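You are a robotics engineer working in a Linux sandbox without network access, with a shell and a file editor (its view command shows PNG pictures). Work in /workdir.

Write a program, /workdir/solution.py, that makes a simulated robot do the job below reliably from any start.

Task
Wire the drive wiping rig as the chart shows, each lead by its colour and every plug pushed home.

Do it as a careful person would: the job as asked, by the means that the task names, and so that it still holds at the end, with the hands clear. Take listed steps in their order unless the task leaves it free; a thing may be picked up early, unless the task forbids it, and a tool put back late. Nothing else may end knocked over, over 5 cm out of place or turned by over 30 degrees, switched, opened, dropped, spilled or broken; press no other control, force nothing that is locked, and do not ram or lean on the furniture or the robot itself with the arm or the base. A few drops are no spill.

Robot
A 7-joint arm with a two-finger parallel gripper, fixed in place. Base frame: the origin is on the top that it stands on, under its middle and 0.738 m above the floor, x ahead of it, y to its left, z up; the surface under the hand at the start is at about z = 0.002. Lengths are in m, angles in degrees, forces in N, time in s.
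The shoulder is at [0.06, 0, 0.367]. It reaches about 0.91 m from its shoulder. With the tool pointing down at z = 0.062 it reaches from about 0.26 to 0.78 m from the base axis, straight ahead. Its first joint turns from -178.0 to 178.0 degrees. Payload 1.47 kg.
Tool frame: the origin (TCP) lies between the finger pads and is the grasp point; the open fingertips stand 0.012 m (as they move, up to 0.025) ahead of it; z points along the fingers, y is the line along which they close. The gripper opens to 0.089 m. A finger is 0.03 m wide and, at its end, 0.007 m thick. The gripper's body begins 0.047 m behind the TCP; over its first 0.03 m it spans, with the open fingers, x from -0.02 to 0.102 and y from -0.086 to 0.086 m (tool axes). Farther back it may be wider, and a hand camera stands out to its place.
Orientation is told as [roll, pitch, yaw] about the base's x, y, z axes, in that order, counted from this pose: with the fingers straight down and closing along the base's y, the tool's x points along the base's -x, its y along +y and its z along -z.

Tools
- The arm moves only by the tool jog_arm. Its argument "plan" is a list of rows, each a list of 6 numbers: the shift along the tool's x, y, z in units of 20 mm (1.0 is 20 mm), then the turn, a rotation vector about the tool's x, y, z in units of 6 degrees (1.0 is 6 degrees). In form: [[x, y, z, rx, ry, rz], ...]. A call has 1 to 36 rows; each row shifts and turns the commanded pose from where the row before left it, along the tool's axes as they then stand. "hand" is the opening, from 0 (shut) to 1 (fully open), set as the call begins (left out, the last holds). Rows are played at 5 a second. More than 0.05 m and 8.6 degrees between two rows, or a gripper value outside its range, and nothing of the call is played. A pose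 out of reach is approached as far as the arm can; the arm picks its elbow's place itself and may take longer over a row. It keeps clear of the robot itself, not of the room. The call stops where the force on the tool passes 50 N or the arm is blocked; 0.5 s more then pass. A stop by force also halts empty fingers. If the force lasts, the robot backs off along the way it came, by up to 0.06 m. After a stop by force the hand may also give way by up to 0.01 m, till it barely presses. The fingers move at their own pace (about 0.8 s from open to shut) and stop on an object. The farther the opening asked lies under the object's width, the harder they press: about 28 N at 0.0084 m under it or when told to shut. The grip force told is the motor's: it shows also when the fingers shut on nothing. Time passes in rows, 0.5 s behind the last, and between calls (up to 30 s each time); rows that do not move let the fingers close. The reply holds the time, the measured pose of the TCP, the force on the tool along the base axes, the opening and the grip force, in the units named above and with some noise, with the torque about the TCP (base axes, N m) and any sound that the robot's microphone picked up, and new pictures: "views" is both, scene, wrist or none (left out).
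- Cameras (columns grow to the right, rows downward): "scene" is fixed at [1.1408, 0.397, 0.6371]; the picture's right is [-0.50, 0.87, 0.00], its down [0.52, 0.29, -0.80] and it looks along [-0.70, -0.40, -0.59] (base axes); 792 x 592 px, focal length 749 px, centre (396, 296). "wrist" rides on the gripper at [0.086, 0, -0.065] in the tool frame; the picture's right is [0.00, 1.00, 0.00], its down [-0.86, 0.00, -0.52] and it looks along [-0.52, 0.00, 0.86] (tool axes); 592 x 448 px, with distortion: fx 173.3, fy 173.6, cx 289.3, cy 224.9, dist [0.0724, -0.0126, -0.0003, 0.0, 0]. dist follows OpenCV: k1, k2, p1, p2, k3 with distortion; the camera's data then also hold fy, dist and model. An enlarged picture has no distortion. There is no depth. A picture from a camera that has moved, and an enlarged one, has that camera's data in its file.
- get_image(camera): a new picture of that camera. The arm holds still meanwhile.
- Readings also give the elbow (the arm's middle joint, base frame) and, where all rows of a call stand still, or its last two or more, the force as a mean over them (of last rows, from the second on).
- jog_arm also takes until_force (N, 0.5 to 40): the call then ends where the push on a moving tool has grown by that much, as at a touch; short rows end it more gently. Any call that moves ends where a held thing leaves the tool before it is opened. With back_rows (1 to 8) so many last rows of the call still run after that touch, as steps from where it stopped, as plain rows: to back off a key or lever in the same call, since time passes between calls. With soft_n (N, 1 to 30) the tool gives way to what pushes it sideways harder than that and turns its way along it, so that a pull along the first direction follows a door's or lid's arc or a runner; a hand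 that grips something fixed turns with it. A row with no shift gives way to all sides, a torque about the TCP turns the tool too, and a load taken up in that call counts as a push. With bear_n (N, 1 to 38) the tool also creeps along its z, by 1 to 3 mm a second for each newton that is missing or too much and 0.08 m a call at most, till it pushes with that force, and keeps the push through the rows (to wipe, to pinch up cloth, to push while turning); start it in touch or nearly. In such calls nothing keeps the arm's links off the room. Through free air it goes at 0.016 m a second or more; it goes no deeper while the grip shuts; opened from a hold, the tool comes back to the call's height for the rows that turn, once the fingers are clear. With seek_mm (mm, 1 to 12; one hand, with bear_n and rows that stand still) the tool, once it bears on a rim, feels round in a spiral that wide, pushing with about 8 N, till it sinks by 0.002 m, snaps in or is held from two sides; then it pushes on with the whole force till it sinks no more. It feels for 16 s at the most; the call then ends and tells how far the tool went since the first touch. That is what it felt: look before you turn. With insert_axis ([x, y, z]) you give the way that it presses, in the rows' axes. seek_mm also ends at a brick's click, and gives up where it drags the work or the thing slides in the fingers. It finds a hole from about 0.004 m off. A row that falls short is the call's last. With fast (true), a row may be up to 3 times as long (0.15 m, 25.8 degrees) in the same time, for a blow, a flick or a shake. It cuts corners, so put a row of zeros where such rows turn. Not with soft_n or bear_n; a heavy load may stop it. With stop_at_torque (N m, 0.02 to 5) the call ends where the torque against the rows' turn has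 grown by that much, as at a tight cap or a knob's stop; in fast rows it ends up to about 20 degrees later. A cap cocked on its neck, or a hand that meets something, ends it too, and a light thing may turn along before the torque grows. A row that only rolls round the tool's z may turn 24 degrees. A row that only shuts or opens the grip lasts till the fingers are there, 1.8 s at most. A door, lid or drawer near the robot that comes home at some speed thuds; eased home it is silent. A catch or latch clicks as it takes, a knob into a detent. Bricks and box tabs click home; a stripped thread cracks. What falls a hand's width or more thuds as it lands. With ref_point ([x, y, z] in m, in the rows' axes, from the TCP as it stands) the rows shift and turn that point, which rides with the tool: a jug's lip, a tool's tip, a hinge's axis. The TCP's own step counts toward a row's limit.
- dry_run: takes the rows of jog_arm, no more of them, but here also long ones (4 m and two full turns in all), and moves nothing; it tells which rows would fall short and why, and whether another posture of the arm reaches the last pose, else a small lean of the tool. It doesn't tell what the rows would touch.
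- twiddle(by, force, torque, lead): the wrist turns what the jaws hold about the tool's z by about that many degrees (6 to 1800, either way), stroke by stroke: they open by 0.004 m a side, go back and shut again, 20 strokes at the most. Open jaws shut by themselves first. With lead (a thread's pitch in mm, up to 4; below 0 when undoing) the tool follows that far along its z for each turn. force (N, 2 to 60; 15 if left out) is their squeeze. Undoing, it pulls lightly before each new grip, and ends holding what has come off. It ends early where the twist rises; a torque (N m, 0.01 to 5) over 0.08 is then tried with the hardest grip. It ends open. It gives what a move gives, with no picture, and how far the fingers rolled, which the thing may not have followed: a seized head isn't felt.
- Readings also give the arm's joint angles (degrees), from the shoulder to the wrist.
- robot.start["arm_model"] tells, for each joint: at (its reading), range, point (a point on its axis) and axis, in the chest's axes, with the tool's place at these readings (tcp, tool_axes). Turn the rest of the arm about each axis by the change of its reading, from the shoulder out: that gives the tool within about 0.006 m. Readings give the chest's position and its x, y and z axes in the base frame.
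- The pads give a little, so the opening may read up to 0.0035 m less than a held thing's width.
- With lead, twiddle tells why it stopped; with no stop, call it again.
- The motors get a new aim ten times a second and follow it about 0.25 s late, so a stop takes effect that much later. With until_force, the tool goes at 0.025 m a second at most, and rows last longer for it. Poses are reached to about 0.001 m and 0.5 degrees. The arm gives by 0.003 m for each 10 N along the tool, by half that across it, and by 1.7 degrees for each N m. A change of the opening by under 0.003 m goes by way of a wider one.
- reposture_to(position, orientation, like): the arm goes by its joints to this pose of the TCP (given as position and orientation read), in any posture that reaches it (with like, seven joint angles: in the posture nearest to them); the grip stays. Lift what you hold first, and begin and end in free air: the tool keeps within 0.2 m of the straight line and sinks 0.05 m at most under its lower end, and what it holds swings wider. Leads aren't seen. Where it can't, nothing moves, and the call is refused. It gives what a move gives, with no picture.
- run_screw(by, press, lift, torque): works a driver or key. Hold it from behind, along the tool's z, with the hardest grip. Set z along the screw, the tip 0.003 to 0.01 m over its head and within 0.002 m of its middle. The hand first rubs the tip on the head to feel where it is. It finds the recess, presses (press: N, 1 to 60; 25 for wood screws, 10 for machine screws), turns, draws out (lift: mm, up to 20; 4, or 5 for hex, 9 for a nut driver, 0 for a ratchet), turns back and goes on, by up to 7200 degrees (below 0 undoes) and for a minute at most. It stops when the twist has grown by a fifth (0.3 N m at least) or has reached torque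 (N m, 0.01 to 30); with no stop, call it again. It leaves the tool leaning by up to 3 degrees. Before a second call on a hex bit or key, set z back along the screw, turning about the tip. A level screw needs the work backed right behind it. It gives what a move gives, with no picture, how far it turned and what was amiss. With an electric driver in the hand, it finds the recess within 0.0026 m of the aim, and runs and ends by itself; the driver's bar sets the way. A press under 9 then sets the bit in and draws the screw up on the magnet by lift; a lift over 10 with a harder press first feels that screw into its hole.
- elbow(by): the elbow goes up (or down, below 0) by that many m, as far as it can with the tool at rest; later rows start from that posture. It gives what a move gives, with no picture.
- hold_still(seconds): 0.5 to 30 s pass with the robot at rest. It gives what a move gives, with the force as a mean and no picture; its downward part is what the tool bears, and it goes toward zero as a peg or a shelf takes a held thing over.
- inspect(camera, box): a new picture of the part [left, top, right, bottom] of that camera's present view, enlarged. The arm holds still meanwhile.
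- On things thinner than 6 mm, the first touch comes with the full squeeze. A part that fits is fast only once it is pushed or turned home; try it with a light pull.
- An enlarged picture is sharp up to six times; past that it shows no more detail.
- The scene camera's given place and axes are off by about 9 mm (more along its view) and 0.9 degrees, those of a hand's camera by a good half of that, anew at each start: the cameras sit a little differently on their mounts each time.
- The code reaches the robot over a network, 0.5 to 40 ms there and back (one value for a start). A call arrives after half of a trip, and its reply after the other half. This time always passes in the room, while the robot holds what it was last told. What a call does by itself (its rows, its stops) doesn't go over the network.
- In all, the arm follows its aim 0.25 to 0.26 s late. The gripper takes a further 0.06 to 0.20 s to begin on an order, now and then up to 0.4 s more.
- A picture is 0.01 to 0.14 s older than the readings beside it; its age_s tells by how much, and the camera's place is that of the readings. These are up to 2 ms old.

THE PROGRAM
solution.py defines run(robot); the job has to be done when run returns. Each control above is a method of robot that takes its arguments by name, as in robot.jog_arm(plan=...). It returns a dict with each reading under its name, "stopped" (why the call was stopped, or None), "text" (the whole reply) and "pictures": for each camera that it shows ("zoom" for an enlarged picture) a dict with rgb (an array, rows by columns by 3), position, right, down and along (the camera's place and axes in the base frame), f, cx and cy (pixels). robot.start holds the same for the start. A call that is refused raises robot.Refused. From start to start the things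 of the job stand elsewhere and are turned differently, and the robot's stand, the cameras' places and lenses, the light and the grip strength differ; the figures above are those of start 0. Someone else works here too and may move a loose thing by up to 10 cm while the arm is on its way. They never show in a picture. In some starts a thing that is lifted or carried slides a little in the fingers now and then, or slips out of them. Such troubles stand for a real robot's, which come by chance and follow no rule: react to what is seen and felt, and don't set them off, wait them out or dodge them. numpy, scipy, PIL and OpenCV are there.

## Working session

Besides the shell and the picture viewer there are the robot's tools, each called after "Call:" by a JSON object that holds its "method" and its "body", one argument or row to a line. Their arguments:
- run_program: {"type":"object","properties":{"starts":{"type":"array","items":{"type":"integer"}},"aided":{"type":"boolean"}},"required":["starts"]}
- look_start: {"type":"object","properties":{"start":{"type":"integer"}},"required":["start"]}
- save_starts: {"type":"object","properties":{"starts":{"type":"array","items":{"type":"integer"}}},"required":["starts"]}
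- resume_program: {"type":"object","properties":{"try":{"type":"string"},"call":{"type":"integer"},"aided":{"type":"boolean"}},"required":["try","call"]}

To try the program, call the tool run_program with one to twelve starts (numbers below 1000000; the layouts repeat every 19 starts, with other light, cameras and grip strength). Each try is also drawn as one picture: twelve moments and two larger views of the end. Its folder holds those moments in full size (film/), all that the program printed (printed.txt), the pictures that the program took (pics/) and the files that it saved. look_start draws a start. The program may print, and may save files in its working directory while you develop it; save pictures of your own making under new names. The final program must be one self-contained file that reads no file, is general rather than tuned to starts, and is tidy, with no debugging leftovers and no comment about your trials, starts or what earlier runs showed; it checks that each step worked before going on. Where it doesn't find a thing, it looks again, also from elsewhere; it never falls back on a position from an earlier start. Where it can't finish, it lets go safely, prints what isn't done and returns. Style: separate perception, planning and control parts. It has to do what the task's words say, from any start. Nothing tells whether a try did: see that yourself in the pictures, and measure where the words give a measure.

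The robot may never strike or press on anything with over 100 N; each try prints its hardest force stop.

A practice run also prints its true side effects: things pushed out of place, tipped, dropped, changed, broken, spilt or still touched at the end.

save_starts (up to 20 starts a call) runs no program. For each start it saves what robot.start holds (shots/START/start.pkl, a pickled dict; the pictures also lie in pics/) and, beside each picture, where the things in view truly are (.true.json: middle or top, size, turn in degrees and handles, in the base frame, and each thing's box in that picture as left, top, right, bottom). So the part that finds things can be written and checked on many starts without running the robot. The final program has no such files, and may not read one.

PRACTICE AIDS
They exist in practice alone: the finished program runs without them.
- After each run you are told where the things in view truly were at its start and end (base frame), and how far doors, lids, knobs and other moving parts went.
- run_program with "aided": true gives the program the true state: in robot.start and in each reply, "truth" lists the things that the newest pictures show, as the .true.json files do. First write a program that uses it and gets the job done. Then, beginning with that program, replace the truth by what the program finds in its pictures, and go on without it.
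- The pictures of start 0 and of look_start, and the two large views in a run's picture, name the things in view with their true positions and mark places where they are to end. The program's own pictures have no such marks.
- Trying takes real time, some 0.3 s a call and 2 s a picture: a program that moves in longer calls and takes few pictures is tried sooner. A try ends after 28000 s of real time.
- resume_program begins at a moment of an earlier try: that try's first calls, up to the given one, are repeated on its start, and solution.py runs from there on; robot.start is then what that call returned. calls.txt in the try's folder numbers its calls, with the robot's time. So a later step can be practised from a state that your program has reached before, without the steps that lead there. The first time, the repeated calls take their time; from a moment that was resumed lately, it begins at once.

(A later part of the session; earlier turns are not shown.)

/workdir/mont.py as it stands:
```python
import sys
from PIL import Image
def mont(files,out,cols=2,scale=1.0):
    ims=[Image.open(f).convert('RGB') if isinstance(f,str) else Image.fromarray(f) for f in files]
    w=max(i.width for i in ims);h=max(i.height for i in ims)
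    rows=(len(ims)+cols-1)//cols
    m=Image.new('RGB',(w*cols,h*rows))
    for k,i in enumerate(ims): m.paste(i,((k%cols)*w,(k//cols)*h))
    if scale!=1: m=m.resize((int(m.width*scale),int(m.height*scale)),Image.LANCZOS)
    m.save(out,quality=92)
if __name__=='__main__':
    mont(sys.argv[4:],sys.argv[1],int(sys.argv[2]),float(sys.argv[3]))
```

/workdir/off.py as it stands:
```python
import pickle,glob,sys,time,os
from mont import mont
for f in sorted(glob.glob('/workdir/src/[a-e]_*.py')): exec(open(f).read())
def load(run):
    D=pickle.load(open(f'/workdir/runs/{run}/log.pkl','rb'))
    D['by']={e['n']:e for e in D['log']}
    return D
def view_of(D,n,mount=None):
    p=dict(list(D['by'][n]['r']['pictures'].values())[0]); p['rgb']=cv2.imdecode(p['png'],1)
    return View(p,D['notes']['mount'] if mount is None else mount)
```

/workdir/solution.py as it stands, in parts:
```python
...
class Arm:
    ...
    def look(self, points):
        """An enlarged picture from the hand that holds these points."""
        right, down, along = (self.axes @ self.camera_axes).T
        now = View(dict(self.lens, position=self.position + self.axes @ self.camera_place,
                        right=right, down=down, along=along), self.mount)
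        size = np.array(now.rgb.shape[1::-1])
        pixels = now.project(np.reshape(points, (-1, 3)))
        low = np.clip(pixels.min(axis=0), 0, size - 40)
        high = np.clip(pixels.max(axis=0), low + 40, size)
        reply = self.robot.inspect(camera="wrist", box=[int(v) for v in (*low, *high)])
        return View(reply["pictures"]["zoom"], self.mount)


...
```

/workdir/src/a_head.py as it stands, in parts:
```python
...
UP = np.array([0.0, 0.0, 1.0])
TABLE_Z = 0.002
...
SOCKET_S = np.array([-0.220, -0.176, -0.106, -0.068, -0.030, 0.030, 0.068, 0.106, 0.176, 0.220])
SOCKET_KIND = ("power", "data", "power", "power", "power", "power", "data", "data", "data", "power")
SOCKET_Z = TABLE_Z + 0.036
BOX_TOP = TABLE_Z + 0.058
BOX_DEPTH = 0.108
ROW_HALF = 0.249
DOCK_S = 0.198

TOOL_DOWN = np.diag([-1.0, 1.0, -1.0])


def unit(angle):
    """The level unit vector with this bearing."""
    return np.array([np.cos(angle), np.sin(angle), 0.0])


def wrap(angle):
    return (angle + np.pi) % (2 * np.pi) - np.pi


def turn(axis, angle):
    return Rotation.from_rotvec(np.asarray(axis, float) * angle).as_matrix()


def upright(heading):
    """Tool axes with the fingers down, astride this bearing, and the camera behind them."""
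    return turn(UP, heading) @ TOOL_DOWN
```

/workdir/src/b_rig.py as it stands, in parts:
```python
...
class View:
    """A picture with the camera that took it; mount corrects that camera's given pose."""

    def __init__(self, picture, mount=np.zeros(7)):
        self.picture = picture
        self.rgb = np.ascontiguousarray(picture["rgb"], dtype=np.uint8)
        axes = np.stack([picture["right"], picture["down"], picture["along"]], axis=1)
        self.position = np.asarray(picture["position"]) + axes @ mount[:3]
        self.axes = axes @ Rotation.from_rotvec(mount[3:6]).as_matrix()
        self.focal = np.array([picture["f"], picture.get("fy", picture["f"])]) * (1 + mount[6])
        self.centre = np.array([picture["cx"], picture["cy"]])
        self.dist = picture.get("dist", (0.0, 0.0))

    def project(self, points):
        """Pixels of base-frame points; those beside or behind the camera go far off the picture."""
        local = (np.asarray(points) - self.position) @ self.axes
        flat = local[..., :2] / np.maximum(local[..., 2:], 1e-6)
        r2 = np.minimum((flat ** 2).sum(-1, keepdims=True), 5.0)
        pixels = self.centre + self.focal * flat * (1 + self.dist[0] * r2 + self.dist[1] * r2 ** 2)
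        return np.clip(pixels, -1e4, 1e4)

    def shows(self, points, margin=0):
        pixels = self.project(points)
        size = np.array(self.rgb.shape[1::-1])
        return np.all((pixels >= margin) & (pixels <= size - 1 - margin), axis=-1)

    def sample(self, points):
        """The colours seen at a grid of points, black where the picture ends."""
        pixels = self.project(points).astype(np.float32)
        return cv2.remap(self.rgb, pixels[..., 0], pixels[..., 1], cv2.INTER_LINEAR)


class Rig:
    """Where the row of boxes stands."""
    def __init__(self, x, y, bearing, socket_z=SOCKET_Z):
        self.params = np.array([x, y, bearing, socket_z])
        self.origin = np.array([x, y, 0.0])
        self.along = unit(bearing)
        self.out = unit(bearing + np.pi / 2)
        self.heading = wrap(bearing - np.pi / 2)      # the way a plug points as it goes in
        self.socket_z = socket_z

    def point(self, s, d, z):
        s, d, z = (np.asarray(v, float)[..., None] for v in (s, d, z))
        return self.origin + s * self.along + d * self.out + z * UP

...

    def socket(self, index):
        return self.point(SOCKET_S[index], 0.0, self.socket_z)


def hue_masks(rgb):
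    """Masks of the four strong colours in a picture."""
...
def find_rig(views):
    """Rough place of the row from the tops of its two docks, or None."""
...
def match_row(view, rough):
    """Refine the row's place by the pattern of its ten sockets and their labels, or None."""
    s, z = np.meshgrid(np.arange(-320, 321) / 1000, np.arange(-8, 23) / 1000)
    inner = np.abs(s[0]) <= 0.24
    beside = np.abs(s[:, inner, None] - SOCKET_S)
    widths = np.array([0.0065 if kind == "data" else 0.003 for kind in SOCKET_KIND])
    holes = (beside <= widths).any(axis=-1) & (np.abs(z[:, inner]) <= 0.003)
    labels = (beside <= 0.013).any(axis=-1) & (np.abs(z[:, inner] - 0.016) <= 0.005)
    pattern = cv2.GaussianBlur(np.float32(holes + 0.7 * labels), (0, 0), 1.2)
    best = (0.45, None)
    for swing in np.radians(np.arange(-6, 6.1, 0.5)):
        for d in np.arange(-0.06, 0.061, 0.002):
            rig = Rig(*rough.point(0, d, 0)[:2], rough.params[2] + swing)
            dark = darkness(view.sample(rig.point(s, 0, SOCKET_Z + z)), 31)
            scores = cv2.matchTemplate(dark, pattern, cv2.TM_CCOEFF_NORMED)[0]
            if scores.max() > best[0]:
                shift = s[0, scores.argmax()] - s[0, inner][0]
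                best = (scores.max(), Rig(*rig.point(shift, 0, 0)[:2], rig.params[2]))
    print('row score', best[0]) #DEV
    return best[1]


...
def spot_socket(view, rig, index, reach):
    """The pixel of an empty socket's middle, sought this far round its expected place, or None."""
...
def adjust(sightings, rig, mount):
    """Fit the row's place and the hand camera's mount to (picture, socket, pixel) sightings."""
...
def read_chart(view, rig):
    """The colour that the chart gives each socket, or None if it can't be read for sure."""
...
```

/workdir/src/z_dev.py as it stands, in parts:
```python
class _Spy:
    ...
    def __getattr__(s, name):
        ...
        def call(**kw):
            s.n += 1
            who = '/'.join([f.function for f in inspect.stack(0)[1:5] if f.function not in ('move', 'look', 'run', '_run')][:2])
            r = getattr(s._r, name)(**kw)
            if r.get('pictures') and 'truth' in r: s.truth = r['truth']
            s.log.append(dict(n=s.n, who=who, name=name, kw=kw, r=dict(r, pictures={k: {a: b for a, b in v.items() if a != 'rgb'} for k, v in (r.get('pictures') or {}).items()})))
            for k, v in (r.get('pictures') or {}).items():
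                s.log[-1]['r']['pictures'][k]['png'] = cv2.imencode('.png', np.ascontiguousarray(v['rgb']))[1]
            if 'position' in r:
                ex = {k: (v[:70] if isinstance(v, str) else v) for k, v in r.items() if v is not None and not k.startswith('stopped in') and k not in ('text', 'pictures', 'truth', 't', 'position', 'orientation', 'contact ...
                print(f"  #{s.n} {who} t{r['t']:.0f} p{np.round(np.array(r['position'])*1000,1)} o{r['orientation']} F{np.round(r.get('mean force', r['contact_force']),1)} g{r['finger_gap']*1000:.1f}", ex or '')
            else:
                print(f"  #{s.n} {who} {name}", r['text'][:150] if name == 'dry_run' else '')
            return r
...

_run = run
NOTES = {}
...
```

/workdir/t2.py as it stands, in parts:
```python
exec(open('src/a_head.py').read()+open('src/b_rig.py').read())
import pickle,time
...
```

View /workdir/v/a.jpg

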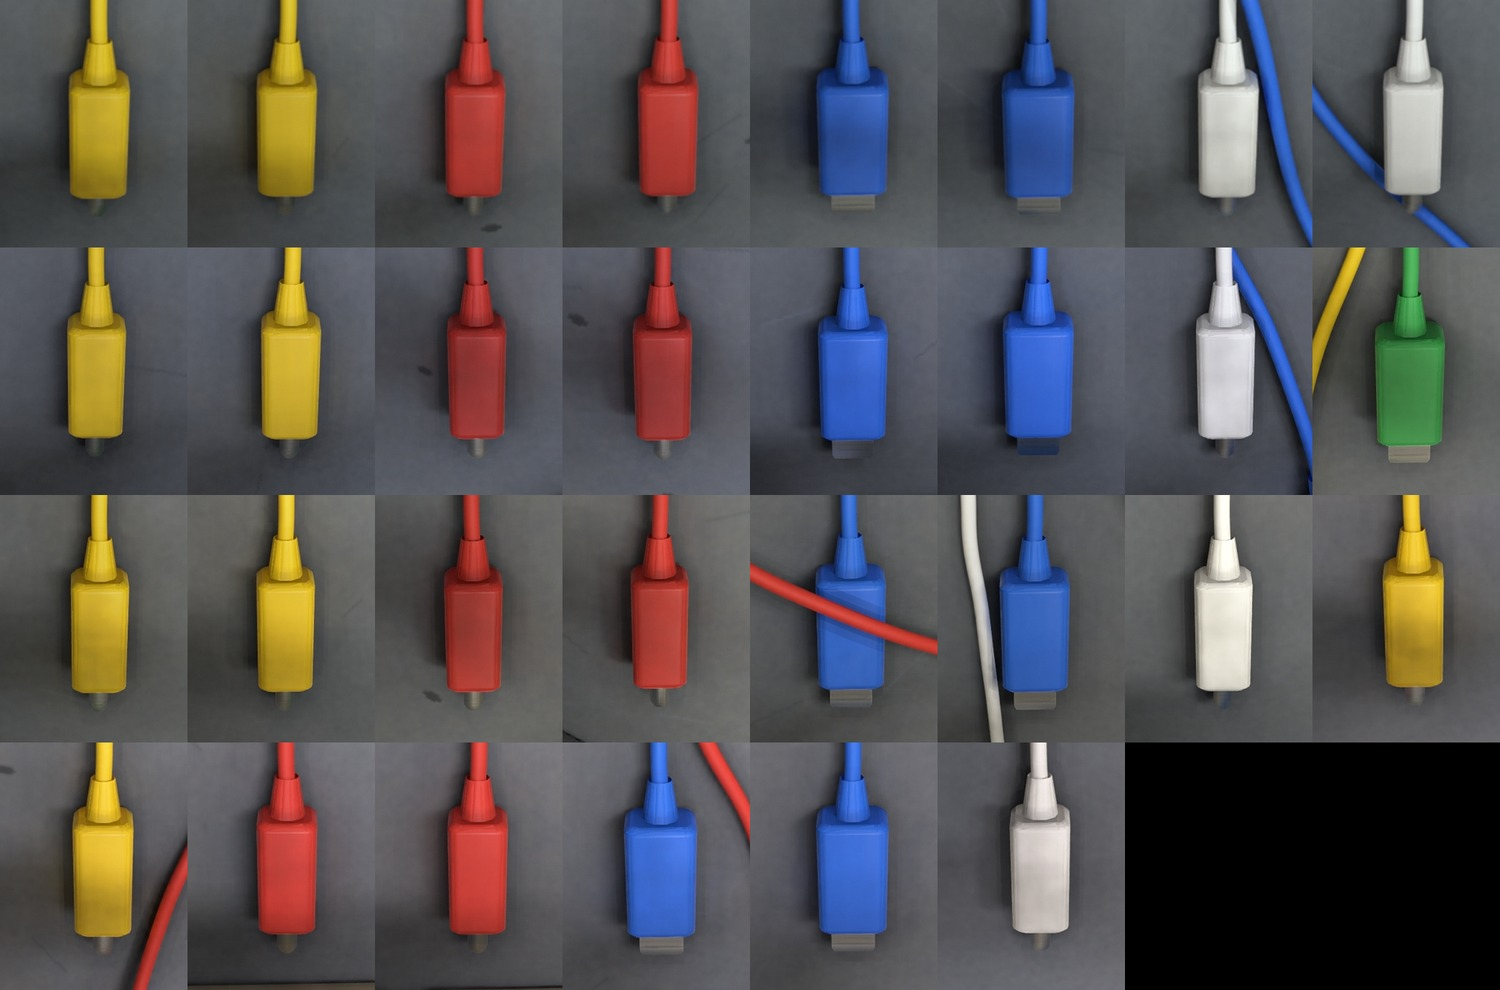

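View /workdir/v/b.jpg

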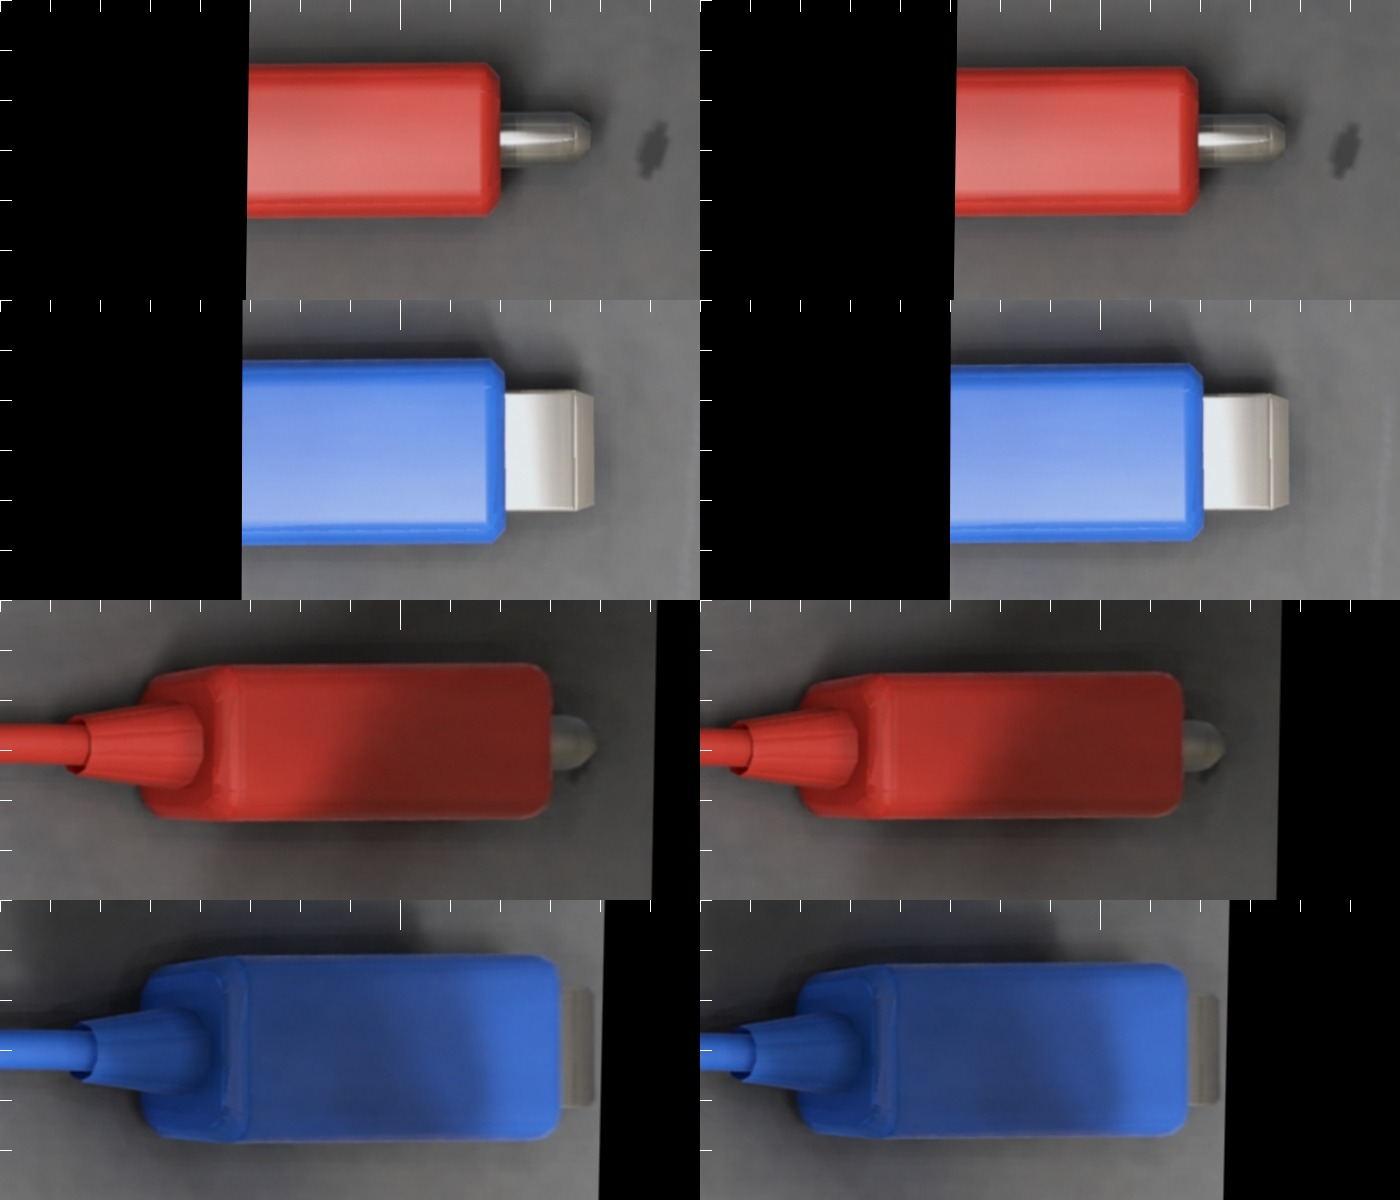

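```bash
cd /workdir && cat > t4.py <<'EOF'
from off import *
for run in ('007_start1','007_start3','007_start10','007_start15'):
    D=load(run); A=[];B=[];A2=[];B2=[]
    for e in D['log']:
        if 'position' in e['r']: last=e['r']
        elif e['name']=='inspect':
            p=e['r']['pictures']['zoom']; ax=np.stack([p['right'],p['down'],p['along']],1)
            R=Rotation.from_euler('xyz',last['orientation'],degrees=True).as_matrix()@TOOL_DOWN
            A.append(np.hstack([np.eye(3),R]));B.append(p['position']-last['position'])
            B2.append(Rotation.from_matrix(R.T@ax).as_rotvec())
    x,res,_,_=np.linalg.lstsq(np.vstack(A),np.concatenate(B),rcond=None)
    print(run,(x*1000).round(2),(1000*np.std(np.vstack(A)@x-np.concatenate(B))).round(2),'z',D['notes']['rig'][3].round(4),np.degrees(np.std(B2,0)).round(2))
    s=pickle.load(open(f"shots/{run.split('start')[1]}/start.pkl",'rb'))
    print('   start',((s['pictures']['wrist']['position']-s['position'])*1000).round(1), s['pictures']['wrist']['along'], (np.array(s['arm_model']['tcp'])+s['chest position']-s['position']).round(4))
EOF
python3 t4.py
```

```text
007_start1 [  0.69   0.51  -0.58  86.29  -0.32 -64.52] 0.13 z 0.0375 [0.03 0.04 0.03]
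   start [-86.1   0.6  64. ] [ 0.5175  0.001  -0.8558] [-0.0001 -0.0002  0.0002]
007_start3 [ -0.71   0.39  -0.72  86.14  -0.17 -64.6 ] 0.13 z 0.0364 [0.03 0.03 0.03]
   start [-87.4   0.3  63.9] [ 0.5183  0.0019 -0.8552] [-0.0001  0.     -0.0001]
007_start10 [ 9.800e-01  2.600e-01 -8.400e-01  8.637e+01 -3.000e-02 -6.465e+01] 0.18 z 0.0366 [0.05 0.03 0.03]
   start [-85.6   0.   63.7] [ 5.183e-01 -3.000e-04 -8.552e-01] [-0.0002 -0.0003  0.0001]
007_start15 [ -0.55   0.69  -0.7   86.35  -0.19 -64.41] 0.13 z 0.0372 [0.04 0.03 0.03]
   start [-87.2   0.5  63.6] [ 5.174e-01  3.000e-04 -8.558e-01] [-0.0001  0.0002 -0.    ]
```

```bash
cd /workdir && python3 - <<'EOF'
s=open('src/a_head.py').read()
s=s.replace('''DOCK_S = 0.198
''','''DOCK_S = 0.198

# A plug's axes: x towards its tip, z up as it lies flat; its place is the middle of its body.
COLOURS = ("red", "yellow", "green", "blue", "white")
PLUG_WIDTH = {"power": 0.015, "data": 0.018}
PLUG_HEIGHT = 0.015
PLUG_HALF = 0.016
TIP_LENGTH = 0.010
BOOT_LENGTH = 0.010
CABLE_WIDTH = 0.004
''')
open('src/a_head.py','w').write(s)
s=open('src/b_rig.py').read()
s=s.replace('''        self.socket_z = socket_z
''','''        self.socket_z = socket_z
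        self.table_z = socket_z - (SOCKET_Z - TABLE_Z)
''')
s=s.replace('''    def socket(self, index):
        return self.point(SOCKET_S[index], 0.0, self.socket_z)
''','''    def corners(self, s, d, z):
        return self.point(*np.meshgrid(s, d, z)).reshape(-1, 3)

    def socket(self, index):
        return self.point(SOCKET_S[index], 0.0, self.socket_z)
''')
open('src/b_rig.py','w').write(s)
EOF
cat > src/c_plug.py <<'EOF'
class Plug:
    """A plug's colour, kind and pose."""

    def __init__(self, colour, kind, place, axes):
        self.colour, self.kind = colour, kind
        self.place, self.axes = np.array(place, float), axes
        self.width = PLUG_WIDTH[kind]
        self.heading = np.arctan2(axes[1, 0], axes[0, 0])

    def at(self, place, axes):
        return Plug(self.colour, self.kind, place, axes)

    def carried(self, before, after):
        """The plug as it rides with the tool from one (position, axes) pose to another."""
        change = after[1] @ before[1].T
        return self.at(after[0] + change @ (self.place - before[0]), change @ self.axes)

    def corners(self, grow=0.0):
        half = np.array([PLUG_HALF, self.width / 2, PLUG_HEIGHT / 2]) + grow
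        signs = np.array([(a, b, c) for a in (-1, 1) for b in (-1, 1) for c in (-1, 1)])
        return self.place + (signs * half) @ self.axes.T


def colour_strength(rgb, colour):
    """High on a lead of this colour, low on the mat and on the fingers."""
    red, green, blue = np.moveaxis(np.float32(rgb), -1, 0)
    return {"red": red - np.maximum(green, blue),
            "yellow": np.minimum(red, green * 1.2) - blue,
            "green": green - np.maximum(red, blue),
            "blue": blue - np.maximum(red, green * 0.7),
            "white": np.minimum(np.minimum(red, green), blue)}[colour]


def outline(plug, view):
    """Points on the outline of a plug's rounded body as the camera sees it, and their normals."""
    radius = 0.0025
    cores = plug.corners(-radius)
    cores = cores[cv2.convexHull(np.float32(view.project(cores)), returnPoints=False)[:, 0]]
    ends = np.roll(cores, -1, axis=0)
    sides = np.cross(ends - cores, cores - view.position)
    sides *= np.sign(np.sum(sides * (cores - plug.place), axis=1, keepdims=True))
    sides /= np.linalg.norm(sides, axis=1, keepdims=True) + 1e-12
    points, normals = [], []
    for core, end, side, side_before in zip(cores, ends, sides, np.roll(sides, 1, axis=0)):
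        count = max(2, int(np.linalg.norm(end - core) / 0.0016))
        points += [core + share * (end - core) for share in np.linspace(0, 1, count)]
        normals += [side] * count
        if side @ side_before < 0.7:
            for share in (0.15, 0.3, 0.7, 0.85):
                between = share * side + (1 - share) * side_before
                points.append(core)
                normals.append(between / (np.linalg.norm(between) + 1e-12))
    points, normals = np.array(points) + radius * np.array(normals), np.array(normals)
    local = (points - plug.place) @ plug.axes
    keep = ~((local[:, 0] < -0.012) & (np.abs(local[:, 1]) < 0.0045)) & view.shows(points, 3)
    return points[keep], normals[keep]


def fit_plug(plug, views, leeway, reach=0.005):
    """Fit a plug's pose to its outline in the views.

    leeway says how far the pose may be off: three shifts and three turns in the plug's axes.
    Returns the plug and the share of its outline that is seen to lie on an edge.
    """
    leeway = np.asarray(leeway, float)
    change, fitted, agreed = np.zeros(6), plug, 0.0
    for search in (reach, reach, 0.003, 0.002, 0.0012, 0.0012):
        steps = np.arange(-search - 0.0005, search + 0.0005, 0.0001)
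        rows, offsets, contrasts = [], [], []
        for view in views:
            points, normals = outline(fitted, view)
            if len(points) < 20:
                return plug, 0.0
            profiles = colour_strength(view.sample(points[:, None] + steps[:, None] * normals[:, None]),
                                       plug.colour)
            falls = -ndimage.gaussian_filter1d(np.sqrt(np.maximum(profiles, 0) + 20), 2.5, axis=1, order=1)
            offsets.append(steps[falls.argmax(axis=1)])
            contrasts.append(falls.max(axis=1))
            rows.append(np.hstack([normals @ plug.axes, np.cross(points - fitted.place, normals) @ plug.axes]))
        rows, offsets, sharp = np.vstack(rows), np.concatenate(offsets), np.concatenate(contrasts) > 0.08
        step = np.zeros(6)
        for tolerance in (search, search / 2, search / 4, search / 4):
            weights = sharp / (1 + ((offsets - rows @ step) / tolerance) ** 2) ** 2 / 0.0005 ** 2
            step = np.linalg.solve((rows.T * weights) @ rows + np.diag(leeway ** -2),
                                   (rows.T * weights) @ offsets - change / leeway ** 2)
        change += step
        fitted = plug.at(plug.place + plug.axes @ change[:3],
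                         plug.axes @ Rotation.from_rotvec(change[3:]).as_matrix())
        on_edge = sharp & (np.abs(offsets - rows @ step) < 0.0007)
        at_ends = np.abs(rows[:, 1]) < 0.7
        agreed = (on_edge.mean() + on_edge[at_ends].sum() / max(at_ends.sum(), 1)) / 2
    return fitted, agreed


def disc(radius):
    return cv2.getStructuringElement(cv2.MORPH_ELLIPSE, (2 * radius + 1, 2 * radius + 1))


class Bench:
    """A map of the leads on the bench as seen from above, a millimetre to the cell."""

    LOW = np.array([-0.46, -0.18])
    SIZE = (960, 620)

    def __init__(self, rig, seated):
        self.rig, self.seated = rig, seated
        s, d = np.meshgrid(*(low + np.arange(size) / 1000 for low, size in zip(self.LOW, self.SIZE)))
        self.points = rig.point(s, d, rig.table_z + PLUG_HEIGHT / 2)
        self.on_mat = (np.abs(s) < 0.34) & (d > 0.0) & (d < 0.28)
        self.masks = {colour: np.zeros(s.shape, bool) for colour in COLOURS}
        self.detail = np.zeros(s.shape)

    def cells(self, points):
        """Row and column indices of base-frame points."""
        flat = np.rint((self.rig.local(points)[..., :2] - self.LOW) * 1000).astype(int)
        flat = np.clip(flat, 0, np.array(self.SIZE) - 1)
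        return flat[..., 1], flat[..., 0]

    def _open_to(self, view):
        """Cells that the view shows, and no box, seated plug, stand or gripper in front of them."""
        hidden = np.zeros(view.rgb.shape[:2], np.uint8)
        solids = [plug.corners(0.003) for plug in self.seated]
        solids += [self.rig.corners((-ROW_HALF - 0.003, ROW_HALF + 0.003), (-0.2, 0.003), (0, BOX_TOP + 0.002)),
                   np.stack(np.meshgrid(*zip(STAND_LOW, STAND_HIGH)), axis=-1).reshape(-1, 3)]
        for solid in solids:
            cv2.fillConvexPoly(hidden, cv2.convexHull(np.int32(view.project(solid))), 1)
        pixels = np.float32(view.project(self.points))
        hidden = cv2.remap(hidden, pixels[..., 0], pixels[..., 1], cv2.INTER_NEAREST)
        above_gripper = pixels[..., 1] < view.centre[1] + 1.1 * view.focal[1]
        return view.shows(self.points, 1) & (hidden == 0) & above_gripper

    def add(self, view):
        """Take over what a view shows wherever it shows more detail than the map has."""
        known = self._open_to(view)
        if (known & self.on_mat).sum() < 500:
            ground = known
        else:
            ground = known & self.on_mat
        if not ground.any():
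            return
        rgb = np.float32(view.sample(self.points))
        mat = np.median(rgb[ground], axis=0) + 1
        rgb *= (mat.mean() / mat) ** 0.7
        found = hue_masks(np.minimum(rgb, 255))
        level = np.where(known, rgb.min(axis=-1), 255).astype(np.float32)
        around = cv2.morphologyEx(cv2.morphologyEx(level, cv2.MORPH_OPEN, np.ones((27, 27), np.uint8)),
                                  cv2.MORPH_CLOSE, np.ones((61, 61), np.uint8))
        pale = (level > 1.45 * np.maximum(around, 0.9 * mat.min())) & (level > 0.72 * rgb.max(axis=-1))
        detail = known * view.focal[0] / np.linalg.norm(self.points - view.position, axis=-1)
        better = detail > self.detail
        self.detail[better] = detail[better]
        for colour, mask in found.items():
            # Glare bleaches the middle of a plug's top.
            mask = mask | (pale & (cv2.morphologyEx(np.uint8(mask & known), cv2.MORPH_CLOSE, disc(6)) > 0)
                           & (colour_strength(rgb, colour) > 25))
            pale &= ~mask
            self.masks[colour][better] = mask[better]
        self.masks["white"][better] = pale[better]

    def plugs(self, colour, kind):
        """The loose plugs of a colour, the clearest first."""
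        mine = np.float32(self.masks[colour])
        others = np.any([self.masks[other] for other in COLOURS if other != colour], axis=0)
        evidence = np.maximum(mine, np.float32(0.5) * (others | (self.detail == 0)))
        bulk = cv2.GaussianBlur(mine, (0, 0), 6)
        y, x = np.abs(np.mgrid[-15:16, -44:33][0]), np.mgrid[-15:16, -44:33][1]
        half = PLUG_WIDTH[kind] * 500
        parts = (((np.abs(x) <= 16) & (y <= half - 0.5), 1.0),
                 ((x < -18) & (y <= np.where(x > -26, 3, 1)), 0.3),
                 ((np.abs(x) <= 16) & (y > half + 1), -0.5),
                 ((x < -18) & (x > -30) & (y > 5) & (y < 10), -0.2),
                 ((x > 17) & (y < 10), -0.4))
        pattern = np.float32(sum(weight * part / part.sum() for part, weight in parts))
        found = []
        while bulk.max() > 0.45 and len(found) < 12:
            row, column = np.unravel_index(bulk.argmax(), bulk.shape)
            cv2.circle(bulk, (int(column), int(row)), 14, 0, -1)
            best = (-1.0, None)
            for angle in np.radians(np.arange(0, 360, 4)):
                spin = turn(UP, angle)[:2, :2]
                warp = np.column_stack([spin, np.array([column, row]) - spin @ [56, 21]])
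                patch = cv2.warpAffine(evidence, warp, (101, 43), flags=cv2.INTER_LINEAR | cv2.WARP_INVERSE_MAP)
                _, score, _, corner = cv2.minMaxLoc(cv2.matchTemplate(patch, pattern, cv2.TM_CCORR))
                if score > best[0]:
                    s, d = self.LOW + warp @ [corner[0] + 44, corner[1] + 15, 1] / 1000
                    best = (score, Plug(colour, kind, self.rig.point(s, d, self.points[0, 0, 2]),
                                        turn(UP, self.rig.params[2] + angle)))
            found.append(best)
        plugs = []
        for score, plug in sorted(found, key=lambda item: -item[0]):
            if score > 0.75 and all(np.linalg.norm(plug.place - other.place) > 0.014 for other in plugs):
                plug.score = score #DEV
                plugs.append(plug)
        return plugs


EOF
python3 - <<'EOF'
s=open('/workdir/src/a_head.py').read()
s=s.replace('''TOOL_DOWN = np''','''STAND_LOW = np.array([-0.14, -0.135, 0.06])        # the plate that carries the arm
STAND_HIGH = np.array([0.145, 0.22, 0.10])
TOOL_DOWN = np''')
open('/workdir/src/a_head.py','w').write(s)
EOF
cat >> off.py <<'EOF'
KIND=dict(red='power',yellow='power',white='power',green='data',blue='data')
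PAINT=dict(red=(255,0,0),yellow=(255,220,0),green=(0,200,0),blue=(40,90,255),white=(255,255,255))
def paint(b,plugs=()):
    im=np.zeros(b.detail.shape+(3,),np.uint8); im[b.detail>0]=70
    for c,m in b.masks.items(): im[m]=PAINT[c]
    for p in plugs:
        r0,c0=b.cells(p.place); r1,c1=b.cells(p.place+0.035*p.axes[:,0]); cv2.arrowedLine(im,(int(c0),int(r0)),(int(c1),int(r1)),(255,0,255),1,tipLength=.2)
    return im[::-1].copy()
EOF
cat > t5.py <<'EOF'
from off import *
ims=[]
for run in ('007_start1','007_start3','007_start10','007_start15'):
    D=load(run); rig=Rig(*D['notes']['rig']); b=Bench(rig,[]); t0=time.time()
    ns=[e['n'] for e in D['log'] if e['name']=='inspect'][7:9]
    for n in ns: b.add(view_of(D,n))
    t1=time.time()
    P=[p for c in COLOURS for p in b.plugs(c,KIND[c])]; print(run,len(P),round(t1-t0,2),round(time.time()-t1,2))
    ims.append(paint(b,P))
    close={tuple(t['centre']):n for n,t in D['notes']['plugs']}
    for p in P:
        t=min([t for t in D['notes']['truth'] if 'plug' in t['name']],key=lambda t:np.linalg.norm(t['centre']-p.place))
        h=np.radians(t['yaw']+90); c=np.array(t['centre'])-0.005*unit(h)
        def err(q): return f"{((q.place-c)@turn(UP,h)*1000).round(1)} {np.degrees(wrap(q.heading-h)):.0f}"
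        s=f'{p.colour} {p.score:.2f} '+err(p)
        if tuple(t['centre']) in close:
            q,a=fit_plug(p,[view_of(D,close[tuple(t['centre'])])],[.01,.01,.003,.01,.01,.3]); s+=f' | {err(q)} {a:.2f}'
        print('  ',s)
mont(ims,'v/a.jpg',2,0.8)
EOF
python3 t5.py
```

```text
007_start1 16 0.57 1.39
   red 1.22 [ 1.1 -2.  -1. ] -4 | [-0.9 -0.2 -0.1] -0 1.00
   red 1.22 [ 0.4  0.6 -1. ] 4 | [-1.3  0.5 -0.1] -0 1.00
   red 0.76 [-15.5  -1.9  -1. ] -160 | [-11.2  -1.3  -0.3] -170 0.27
   yellow 1.26 [ 1.2 -0.5 -1. ] 1 | [-1.1  0.   0.3] -0 1.00
   yellow 1.22 [ 0.8 -1.1 -1. ] -3 | [-1.1  0.1  0.1] -0 1.00
   yellow 0.78 [-17.4  -2.3  -1. ] -167 | [-12.1  -2.   -0.6] -169 0.20
   yellow 0.77 [-15.9   1.2  -1. ] 161 | [-14.5   2.8  -0.7] 167 0.17
   green 1.11 [3.  1.4 0. ] 3
   green 1.10 [ 4.   1.8 -1. ] 3
   green 0.84 [-13.4  -0.7  -1. ] -161
   blue 1.27 [ 0.4 -0.6 -1. ] -1 | [-0.9  0.2  0.3] 0 1.00
   blue 1.26 [ 0.6 -0.6 -1. ] -1 | [-0.7  0.3  0.1] 0 1.00
   blue 0.79 [-17.   -3.1  -1. ] -161 | [-11.4  -2.7  -0.7] -164 0.22
   blue 0.78 [-16.7   1.7  -1. ] 159 | [-15.6   3.6  -0.6] 163 0.15
   white 1.17 [-0.2 -0.9 -1. ] -3 | [-1.2  0.  -0. ] -0 1.00
   white 1.09 [ 0.7  0.4 -1. ] 1 | [-1.3  0.2 -0. ] -0 1.00
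007_start3 14 0.56 1.33
   red 1.22 [-1.1  0.1 -2.1] 1 | [-0.5 -0.5 -1.7] 0 1.00
   red 1.22 [-0.7 -0.3 -2.1] 1 | [-1.  -0.2 -2. ] 0 1.00
   yellow 1.26 [ 1.3 -1.  -2.1] 1 | [-0.2  0.1 -1.1] -0 1.00
   yellow 1.25 [ 0.1 -0.  -2.1] 1 | [-0.  -1.2 -2.4] -0 1.00
   green 1.20 [ 2.3  0.5 -2.1] 2
   green 1.10 [ 1.2  1.1 -2.1] 6
   green 0.80 [-15.5  -2.2  -2.1] -158
   green 0.79 [-15.5  -2.3  -2.1] -154
   blue 1.21 [ 3.2 -0.8 -2.1] 2 | [ 0.1 -0.7 -0.9] -0 1.00
   blue 1.19 [ 2.4 -1.8 -2.1] -0 | [-0.8 -0.4 -1. ] -0 1.00
   blue 0.82 [-15.5  -3.1  -2.1] -162 | [-10.7  -3.4  -1.9] -165 0.25
   blue 0.80 [-16.6   0.3  -2.1] 160 | [-13.1   2.7  -2.1] 165 0.24
   white 1.26 [ 0.6 -2.1 -2.1] -2
   white 1.15 [ 1.3 -0.6 -2.1] 2 | [ 0.3 -0.4 -1.5] 0 1.00
007_start10 12 0.54 1.23
   red 1.26 [ 2.9  1.  -1.9] -0 | [-0.4  1.3 -1. ] 0 1.00
   red 1.15 [ 1.2  1.5 -1.9] -0 | [ 0.7  1.7 -1.2] 0 1.00
   red 0.79 [-15.4  -0.3  -1.9] -168 | [-9.6 -0.6 -1.7] -169 0.20
   yellow 1.24 [ 1.5  1.1 -1.9] -1 | [-0.   1.8 -0.9] -0 1.00
   yellow 1.19 [ 1.3  0.9 -1.9] -3 | [-0.4  1.9 -0.5] 0 1.00
   yellow 0.77 [-17.8   3.   -1.9] 161 | [-15.2   4.8  -1.6] 167 0.18
   green 1.29 [ 0.3  1.2 -1.9] -0 | [ 0.8  1.7 -0.9] 0 1.00
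   green 1.28 [-0.2  2.1 -1.9] 1
   blue 1.21 [-0.7  0.4 -1.9] -2 | [-0.9  1.5 -1. ] 0 1.00
   blue 1.04 [-0.4  1.6 -1.9] 3 | [-1.6  1.7 -1.1] 0 0.97
   white 1.18 [ 1.6  0.9 -1.9] -2 | [-0.1  1.6 -1.5] -0 1.00
   white 1.08 [ 0.5 -0.3 -1.9] -3
007_start15 11 0.51 1.25
   red 1.21 [-1.  -1.5 -1.3] -1 | [-1.2 -0.1 -0.4] -1 1.00
   red 1.13 [-0.2 -1.5 -1.3] -5 | [-0.4  0.3 -0.3] -0 1.00
   red 0.78 [-16.8   2.1  -1.3] 159 | [-19.4   3.6  -1.1] 165 0.13
   yellow 1.26 [-0.5 -0.6 -1.3] 2 | [-1.   0.3 -0.4] 0 1.00
   yellow 1.23 [-0.2 -0.6 -1.3] -1 | [-0.4  0.1 -0.4] -0 1.00
   green 1.30 [ 0.1  0.3 -1.3] 0
   green 1.28 [-0.2  0.4 -1.3] 3
   blue 1.25 [-1.  -0.2 -1.3] 1 | [-1.  -0.2 -0.4] -0 1.00
   blue 1.23 [-0.3 -1.2 -1.3] -2 | [-0.1 -0.5 -0.4] 0 1.00
   white 1.26 [ 0.  -1.7 -1.3] -3 | [-1.4  0.1 -0.5] 0 1.00
   white 1.22 [ 0.6 -1.9 -1.3] -3
```

View /workdir/v/a.jpg

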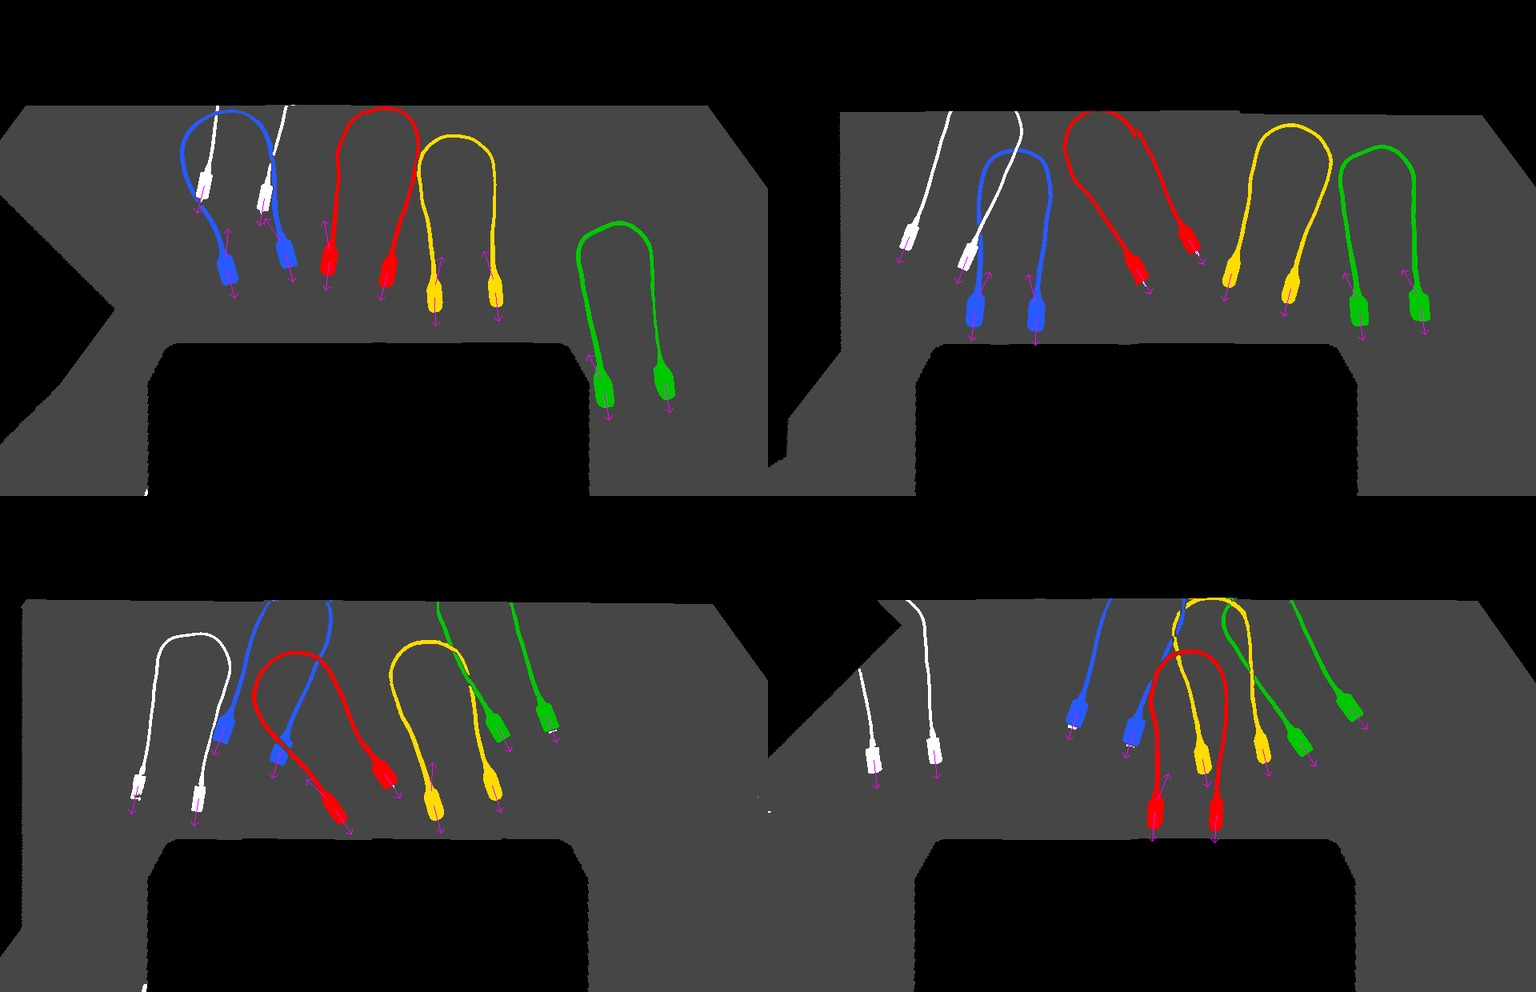

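```bash
cd /workdir && python3 - <<'EOF'
s=open('src/a_head.py').read()
s=s.replace('''TOOL_DOWN = np''','''SHOULDER = np.array([0.06, 0.0, 0.367])
FINGER_END = 0.025                                 # ahead of the TCP, at small openings
TOOL_DOWN = np''')
s=s.replace('''def upright(heading):
    """Tool axes with the fingers down, astride this bearing, and the camera behind them."""
    return turn(UP, heading) @ TOOL_DOWN
''','''def tool_axes(heading, back=0.0, side=0.0):
    """Fingers down astride a bearing with the camera behind them; back and side lean the hand (degrees)."""
    return (turn(UP, heading) @ turn([1, 0, 0], np.radians(side)) @ turn([0, 1, 0], -np.radians(back))
            @ TOOL_DOWN)


def heading_of(axes):
    """The bearing that a tool with these axes stands astride."""
    return np.arctan2(-axes[0, 1], axes[1, 1])


def block(x, y, z):
    """All points that these values of x, y and z span."""
    return np.stack(np.meshgrid(x, y, z), axis=-1).reshape(-1, 3)
''')
open('src/a_head.py','w').write(s)

s=open('src/b_rig.py').read()
s=s.replace('''mount=np.zeros(7)):
        self.picture = picture
''','''mount=np.zeros(7), fingers=()):
        self.picture = picture
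        self.fingers = fingers
''').replace("best = (0.45, None)","best = (0.3, None)")
open('src/b_rig.py','w').write(s)

s=open('src/c_plug.py').read()
s=s.replace("np.stack(np.meshgrid(*zip(STAND_LOW, STAND_HIGH)), axis=-1).reshape(-1, 3)]","block(*zip(STAND_LOW, STAND_HIGH)), *view.fingers]")
s=s.replace("all(np.linalg.norm(plug.place - other.place) > 0.014 for other in plugs)","not any(other.covers(plug.place, 0.006) for other in plugs)")
s=s.replace('''        signs = np.array([(a, b, c) for a in (-1, 1) for b in (-1, 1) for c in (-1, 1)])
        return self.place + (signs * half) @ self.axes.T
''','''        return self.place + block(*zip(-half, half)) @ self.axes.T

    def covers(self, points, grow):
        """Which points lie over or under the body and its boot."""
        local = (points - self.place) @ turn(UP, self.heading)
        return ((np.abs(local[..., 0] + BOOT_LENGTH / 2) < PLUG_HALF + BOOT_LENGTH / 2 + grow)
                & (np.abs(local[..., 1]) < self.width / 2 + grow))
''')
s=s.rstrip('\n')+'''

    def others(self, colour):
        return np.any([mask for other, mask in self.masks.items() if other != colour], axis=0)

    def clutter(self, place, radius):
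        """Points, colours and heights over the table of what lies round a place."""
        row, column = self.cells(place)
        reach = round(radius * 1000) + 40
        window = np.s_[max(row - reach, 0):row + reach, max(column - reach, 0):column + reach]
        points, colours, heights = [], [], []
        for colour, mask in self.masks.items():
            mask = cv2.morphologyEx(np.uint8(mask[window]), cv2.MORPH_OPEN, disc(1))
            bodies = cv2.morphologyEx(mask, cv2.MORPH_OPEN, disc(5))
            height = np.where(cv2.dilate(bodies, disc(30)) > 0, PLUG_HEIGHT, CABLE_WIDTH)
            for plug in self.seated:
                if plug.colour == colour:
                    height[np.linalg.norm(self.points[window] - plug.place, axis=-1) < 0.08] = PLUG_HEIGHT
            points.append(self.points[window][mask > 0])
            heights.append(height[mask > 0])
            colours += [colour] * int(mask.sum())
        return np.vstack(points), np.array(colours, str), np.concatenate(heights)

    def cable_at(self, colour, place):
        """The middle and the bearing of the straight piece of cable nearest to a place, or None."""
        cable = self.points[self.masks[colour]]
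        if not len(cable) or np.linalg.norm(cable - place, axis=1).min() > 0.015:
            return None
        place = cable[np.linalg.norm(cable - place, axis=1).argmin()]
        piece = cable[np.linalg.norm(cable - place, axis=1) < 0.016]
        if len(piece) < 40:
            return None
        spreads, ways = np.linalg.eigh(np.cov(piece[:, :2].T))
        if spreads[0] > 0.0024 ** 2 or spreads[1] < 0.007 ** 2:
            return None
        return piece.mean(axis=0), np.arctan2(ways[1, 1], ways[0, 1])

    def follow(self, colour, start):
        """Places along a lead's cable from a start on it, as (length so far, place)."""
        seen = self.masks[colour]
        path = cv2.dilate(np.uint8(seen), disc(5))
        reached = np.zeros_like(path)
        row, column = self.cells(start)
        cv2.circle(reached, (int(column), int(row)), 6, 1, -1)
        places = []
        for step in range(1, 221):
            before, reached = reached, cv2.dilate(reached, disc(2)) & path
            if step % 5 == 0:
                front = self.points[(reached > before) & seen]
                if len(front):
                    places.append((step * 0.002, front[len(front) // 2]))
        return places


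'''
s=s.replace("""        others = np.any([self.masks[other] for other in COLOURS if other != colour], axis=0)
        evidence = np.maximum(mine, np.float32(0.5) * (others |""","""        evidence = np.maximum(mine, np.float32(0.5) * (self.others(colour) |""")
open('src/c_plug.py','w').write(s)
EOF
cat > src/d_plan.py <<'EOF'
# ======================================================================================
# Planning
# ======================================================================================
class Grip:
    """A tool pose and the opening with which the fingers come down to it."""

    def __init__(self, position, axes, gap):
        self.position, self.axes, self.gap = position, axes, gap

    def above(self, height=0.0):
        return self.position + height * UP, self.axes


def spare_reach(position, axes):
    """How much farther the arm could stretch at this tool pose."""
    wrist = (position - 0.247 * axes[:, 2] - SHOULDER) @ axes
    return 0.649 - np.hypot(np.hypot(wrist[0], wrist[1]) - 0.076, wrist[2])


def wrist_angle(position, heading):
    """About the last joint's angle for a hand that points down."""
    return wrap(np.pi + np.arctan2(position[1], position[0] - SHOULDER[0]) - heading)


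def hand_points(gap):
    """Points all over the hand in the tool's frame, at this opening."""
    half = gap / 2
    parts = [((-0.015, 0.015), half + 0.007, (0.012, FINGER_END)),      # fingertips
             ((-0.015, 0.015), half + 0.015, (-0.03, 0.012)),           # fingers
             ((-0.012, 0.012), 0.062 + 0.27 * gap, (-0.085, -0.04)),    # knuckles
             ((-0.025, 0.025), 0.056, (-0.08, -0.047)),                 # body
             ((-0.06, 0.045), 0.056, (-0.2, -0.08)),                    # wrist
             ((0.03, 0.104), 0.022, (-0.1, -0.047))]                    # camera
    return np.vstack([block(*(np.linspace(low, high, 2 + int((high - low) / 0.014))
                              for low, high in (x, (-y, y), z))) for x, y, z in parts])


def hand_is_clear(rig, position, axes, gap, margin=0.003):
    """Whether the hand keeps off the table, the boxes, the drives, the chart and the robot's stand."""
    hand = hand_points(gap)
    points = position + hand @ axes.T
    local = rig.local(points)

    def inside(cloud, low, high, extra=0.0):
        return np.all((cloud > np.array(low) - margin - extra) & (cloud < np.array(high) + margin + extra),
                      axis=1).any()

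    return not (points[hand[:, 2] < -0.035, 2].min() < rig.table_z + 0.03
                or inside(local, (-ROW_HALF, -BOX_DEPTH, 0), (ROW_HALF, 0, BOX_TOP))
                or inside(local, (-ROW_HALF, -BOX_DEPTH, 0), (ROW_HALF, -0.075, 0.115), 0.004)
                or inside(local, (-0.28, -0.4, 0), (0.28, -0.125, 0.28), 0.004)
                or inside(points, STAND_LOW, STAND_HIGH, 0.006)
                or np.linalg.norm(points[:, :2] - SHOULDER[:2], axis=1).min() < 0.09 + margin)


def can_reach(rig, grip, margin=0.0):
    angle = np.degrees(wrist_angle(grip.position, heading_of(grip.axes)))
    return (spare_reach(grip.position, grip.axes) > 0.008 + margin and -166 < angle < 100
            and all(hand_is_clear(rig, *grip.above(height), grip.gap, 0.003 + margin) for height in (0, 0.04)))


def body_grip(plug, floor, back=0, side=0, reverse=False):
    """A grip astride a plug with the fingers' lowest corner just above a floor, and its depth."""
    axes = tool_axes(plug.heading + np.pi * reverse, back, side)
    gap = plug.width + 0.010
    pitch, roll = np.abs(axes[2, :2])
    height = max(floor, plug.place[2] - PLUG_HEIGHT / 2 - 0.001) + 0.0015 + 0.015 * pitch + (gap / 2 + 0.007) * roll
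    rise = height - plug.place[2]
    left = unit(plug.heading + np.pi / 2)
    ends = plug.place - 0.004 * unit(plug.heading) + rise * (UP - left * axes[2, 1] / (left @ axes[:, 1]))
    depth = PLUG_HEIGHT / 2 - rise - (plug.width / 2 + 0.002) * roll + 0.007 * pitch
    return Grip(ends - FINGER_END * axes[:, 2], axes, gap), depth


def floor_beside(bench, plug):
    """How far down the fingers can go beside a plug; None if another lead lies across it."""
    points, colours, heights = bench.clutter(plug.place, 0.04)
    x, y, _ = np.abs((points - plug.place + 0.004 * unit(plug.heading)) @ turn(UP, plug.heading)).T
    foreign = ~((colours == plug.colour) & plug.covers(points, 0.008)) & (x < 0.017)
    if (foreign & (y < plug.width / 2 - 0.002)).sum() > 12:
        return None
    under = np.sort(heights[foreign & (y < plug.width / 2 + 0.0135)])
    return bench.rig.table_z + (under[-6] if len(under) >= 6 else 0.0)


def plan_plug_grip(bench, plug):
    """The most upright grip on a plug, and whether it is true enough to plug it in; or None."""
    floor = floor_beside(bench, plug)
    if floor is None:
        return None
    true = [(back, side, False) for back in (0, 7, 14) for side in (0, -4, 4, -8, 8)]
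    makeshift = [(back, side, reverse) for back in (0, -10, 10, -20, 20, -30)
                 for side in (0, -8, 8, -14, 14) for reverse in (False, True)]
    for leans, least_depth in ((true, 0.0078), (makeshift, 0.0045)):
        for back, side, reverse in sorted(leans, key=lambda lean: abs(lean[0]) + 2 * abs(lean[1]) + lean[2]):
            grip, depth = body_grip(plug, floor, back, side, reverse)
            if depth >= least_depth and can_reach(bench.rig, grip):
                return grip, leans is true
    return None


def room_map(bench, colour):
    """For each cell, the distance to the nearest other lead."""
    others = cv2.morphologyEx(np.uint8(bench.others(colour)), cv2.MORPH_OPEN, disc(1))
    return cv2.distanceTransform(1 - others, cv2.DIST_L2, 3) / 1000


def awkwardness(bench, room, plug):
    """0 for a place where a plug lies free and is easy to take, more the worse it is."""
    rig = bench.rig
    s, d, _ = rig.local(plug.place)
    grip, _ = body_grip(plug, rig.table_z)
    cost = 20 * max(0.0, 0.032 - room[bench.cells(plug.place)])
    cost += 10 * max(0.0, 0.06 - d) + 20 * max(0.0, d - 0.24)
    cost += 6 * max(0.0, 0.03 - spare_reach(*grip.above())) + 0.3 * (not can_reach(rig, grip, 0.012))
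    for mate in bench.seated:
        if mate.colour == plug.colour:
            cost += 20 * max(0.0, np.linalg.norm(mate.place - plug.place) - 0.28)
    return cost


def plan_lay_down(bench, plug, grip):
    """The tool pose at which to lay a held plug down again, near by and where it is easy to take."""
    rig, room = bench.rig, room_map(bench, plug.colour)
    options = []
    for place in rig.corners(np.arange(-0.28, 0.29, 0.02), np.arange(0.07, 0.24, 0.02), [plug.place[2]]):
        for slant in np.radians((0, -25, 25)):
            swing = wrap(rig.heading + slant - plug.heading)
            effort = np.linalg.norm(place - plug.place) + 0.04 * abs(swing) + 0.02 * abs(slant)
            options.append((effort, place, turn(UP, swing)))
    best = (np.inf, grip)
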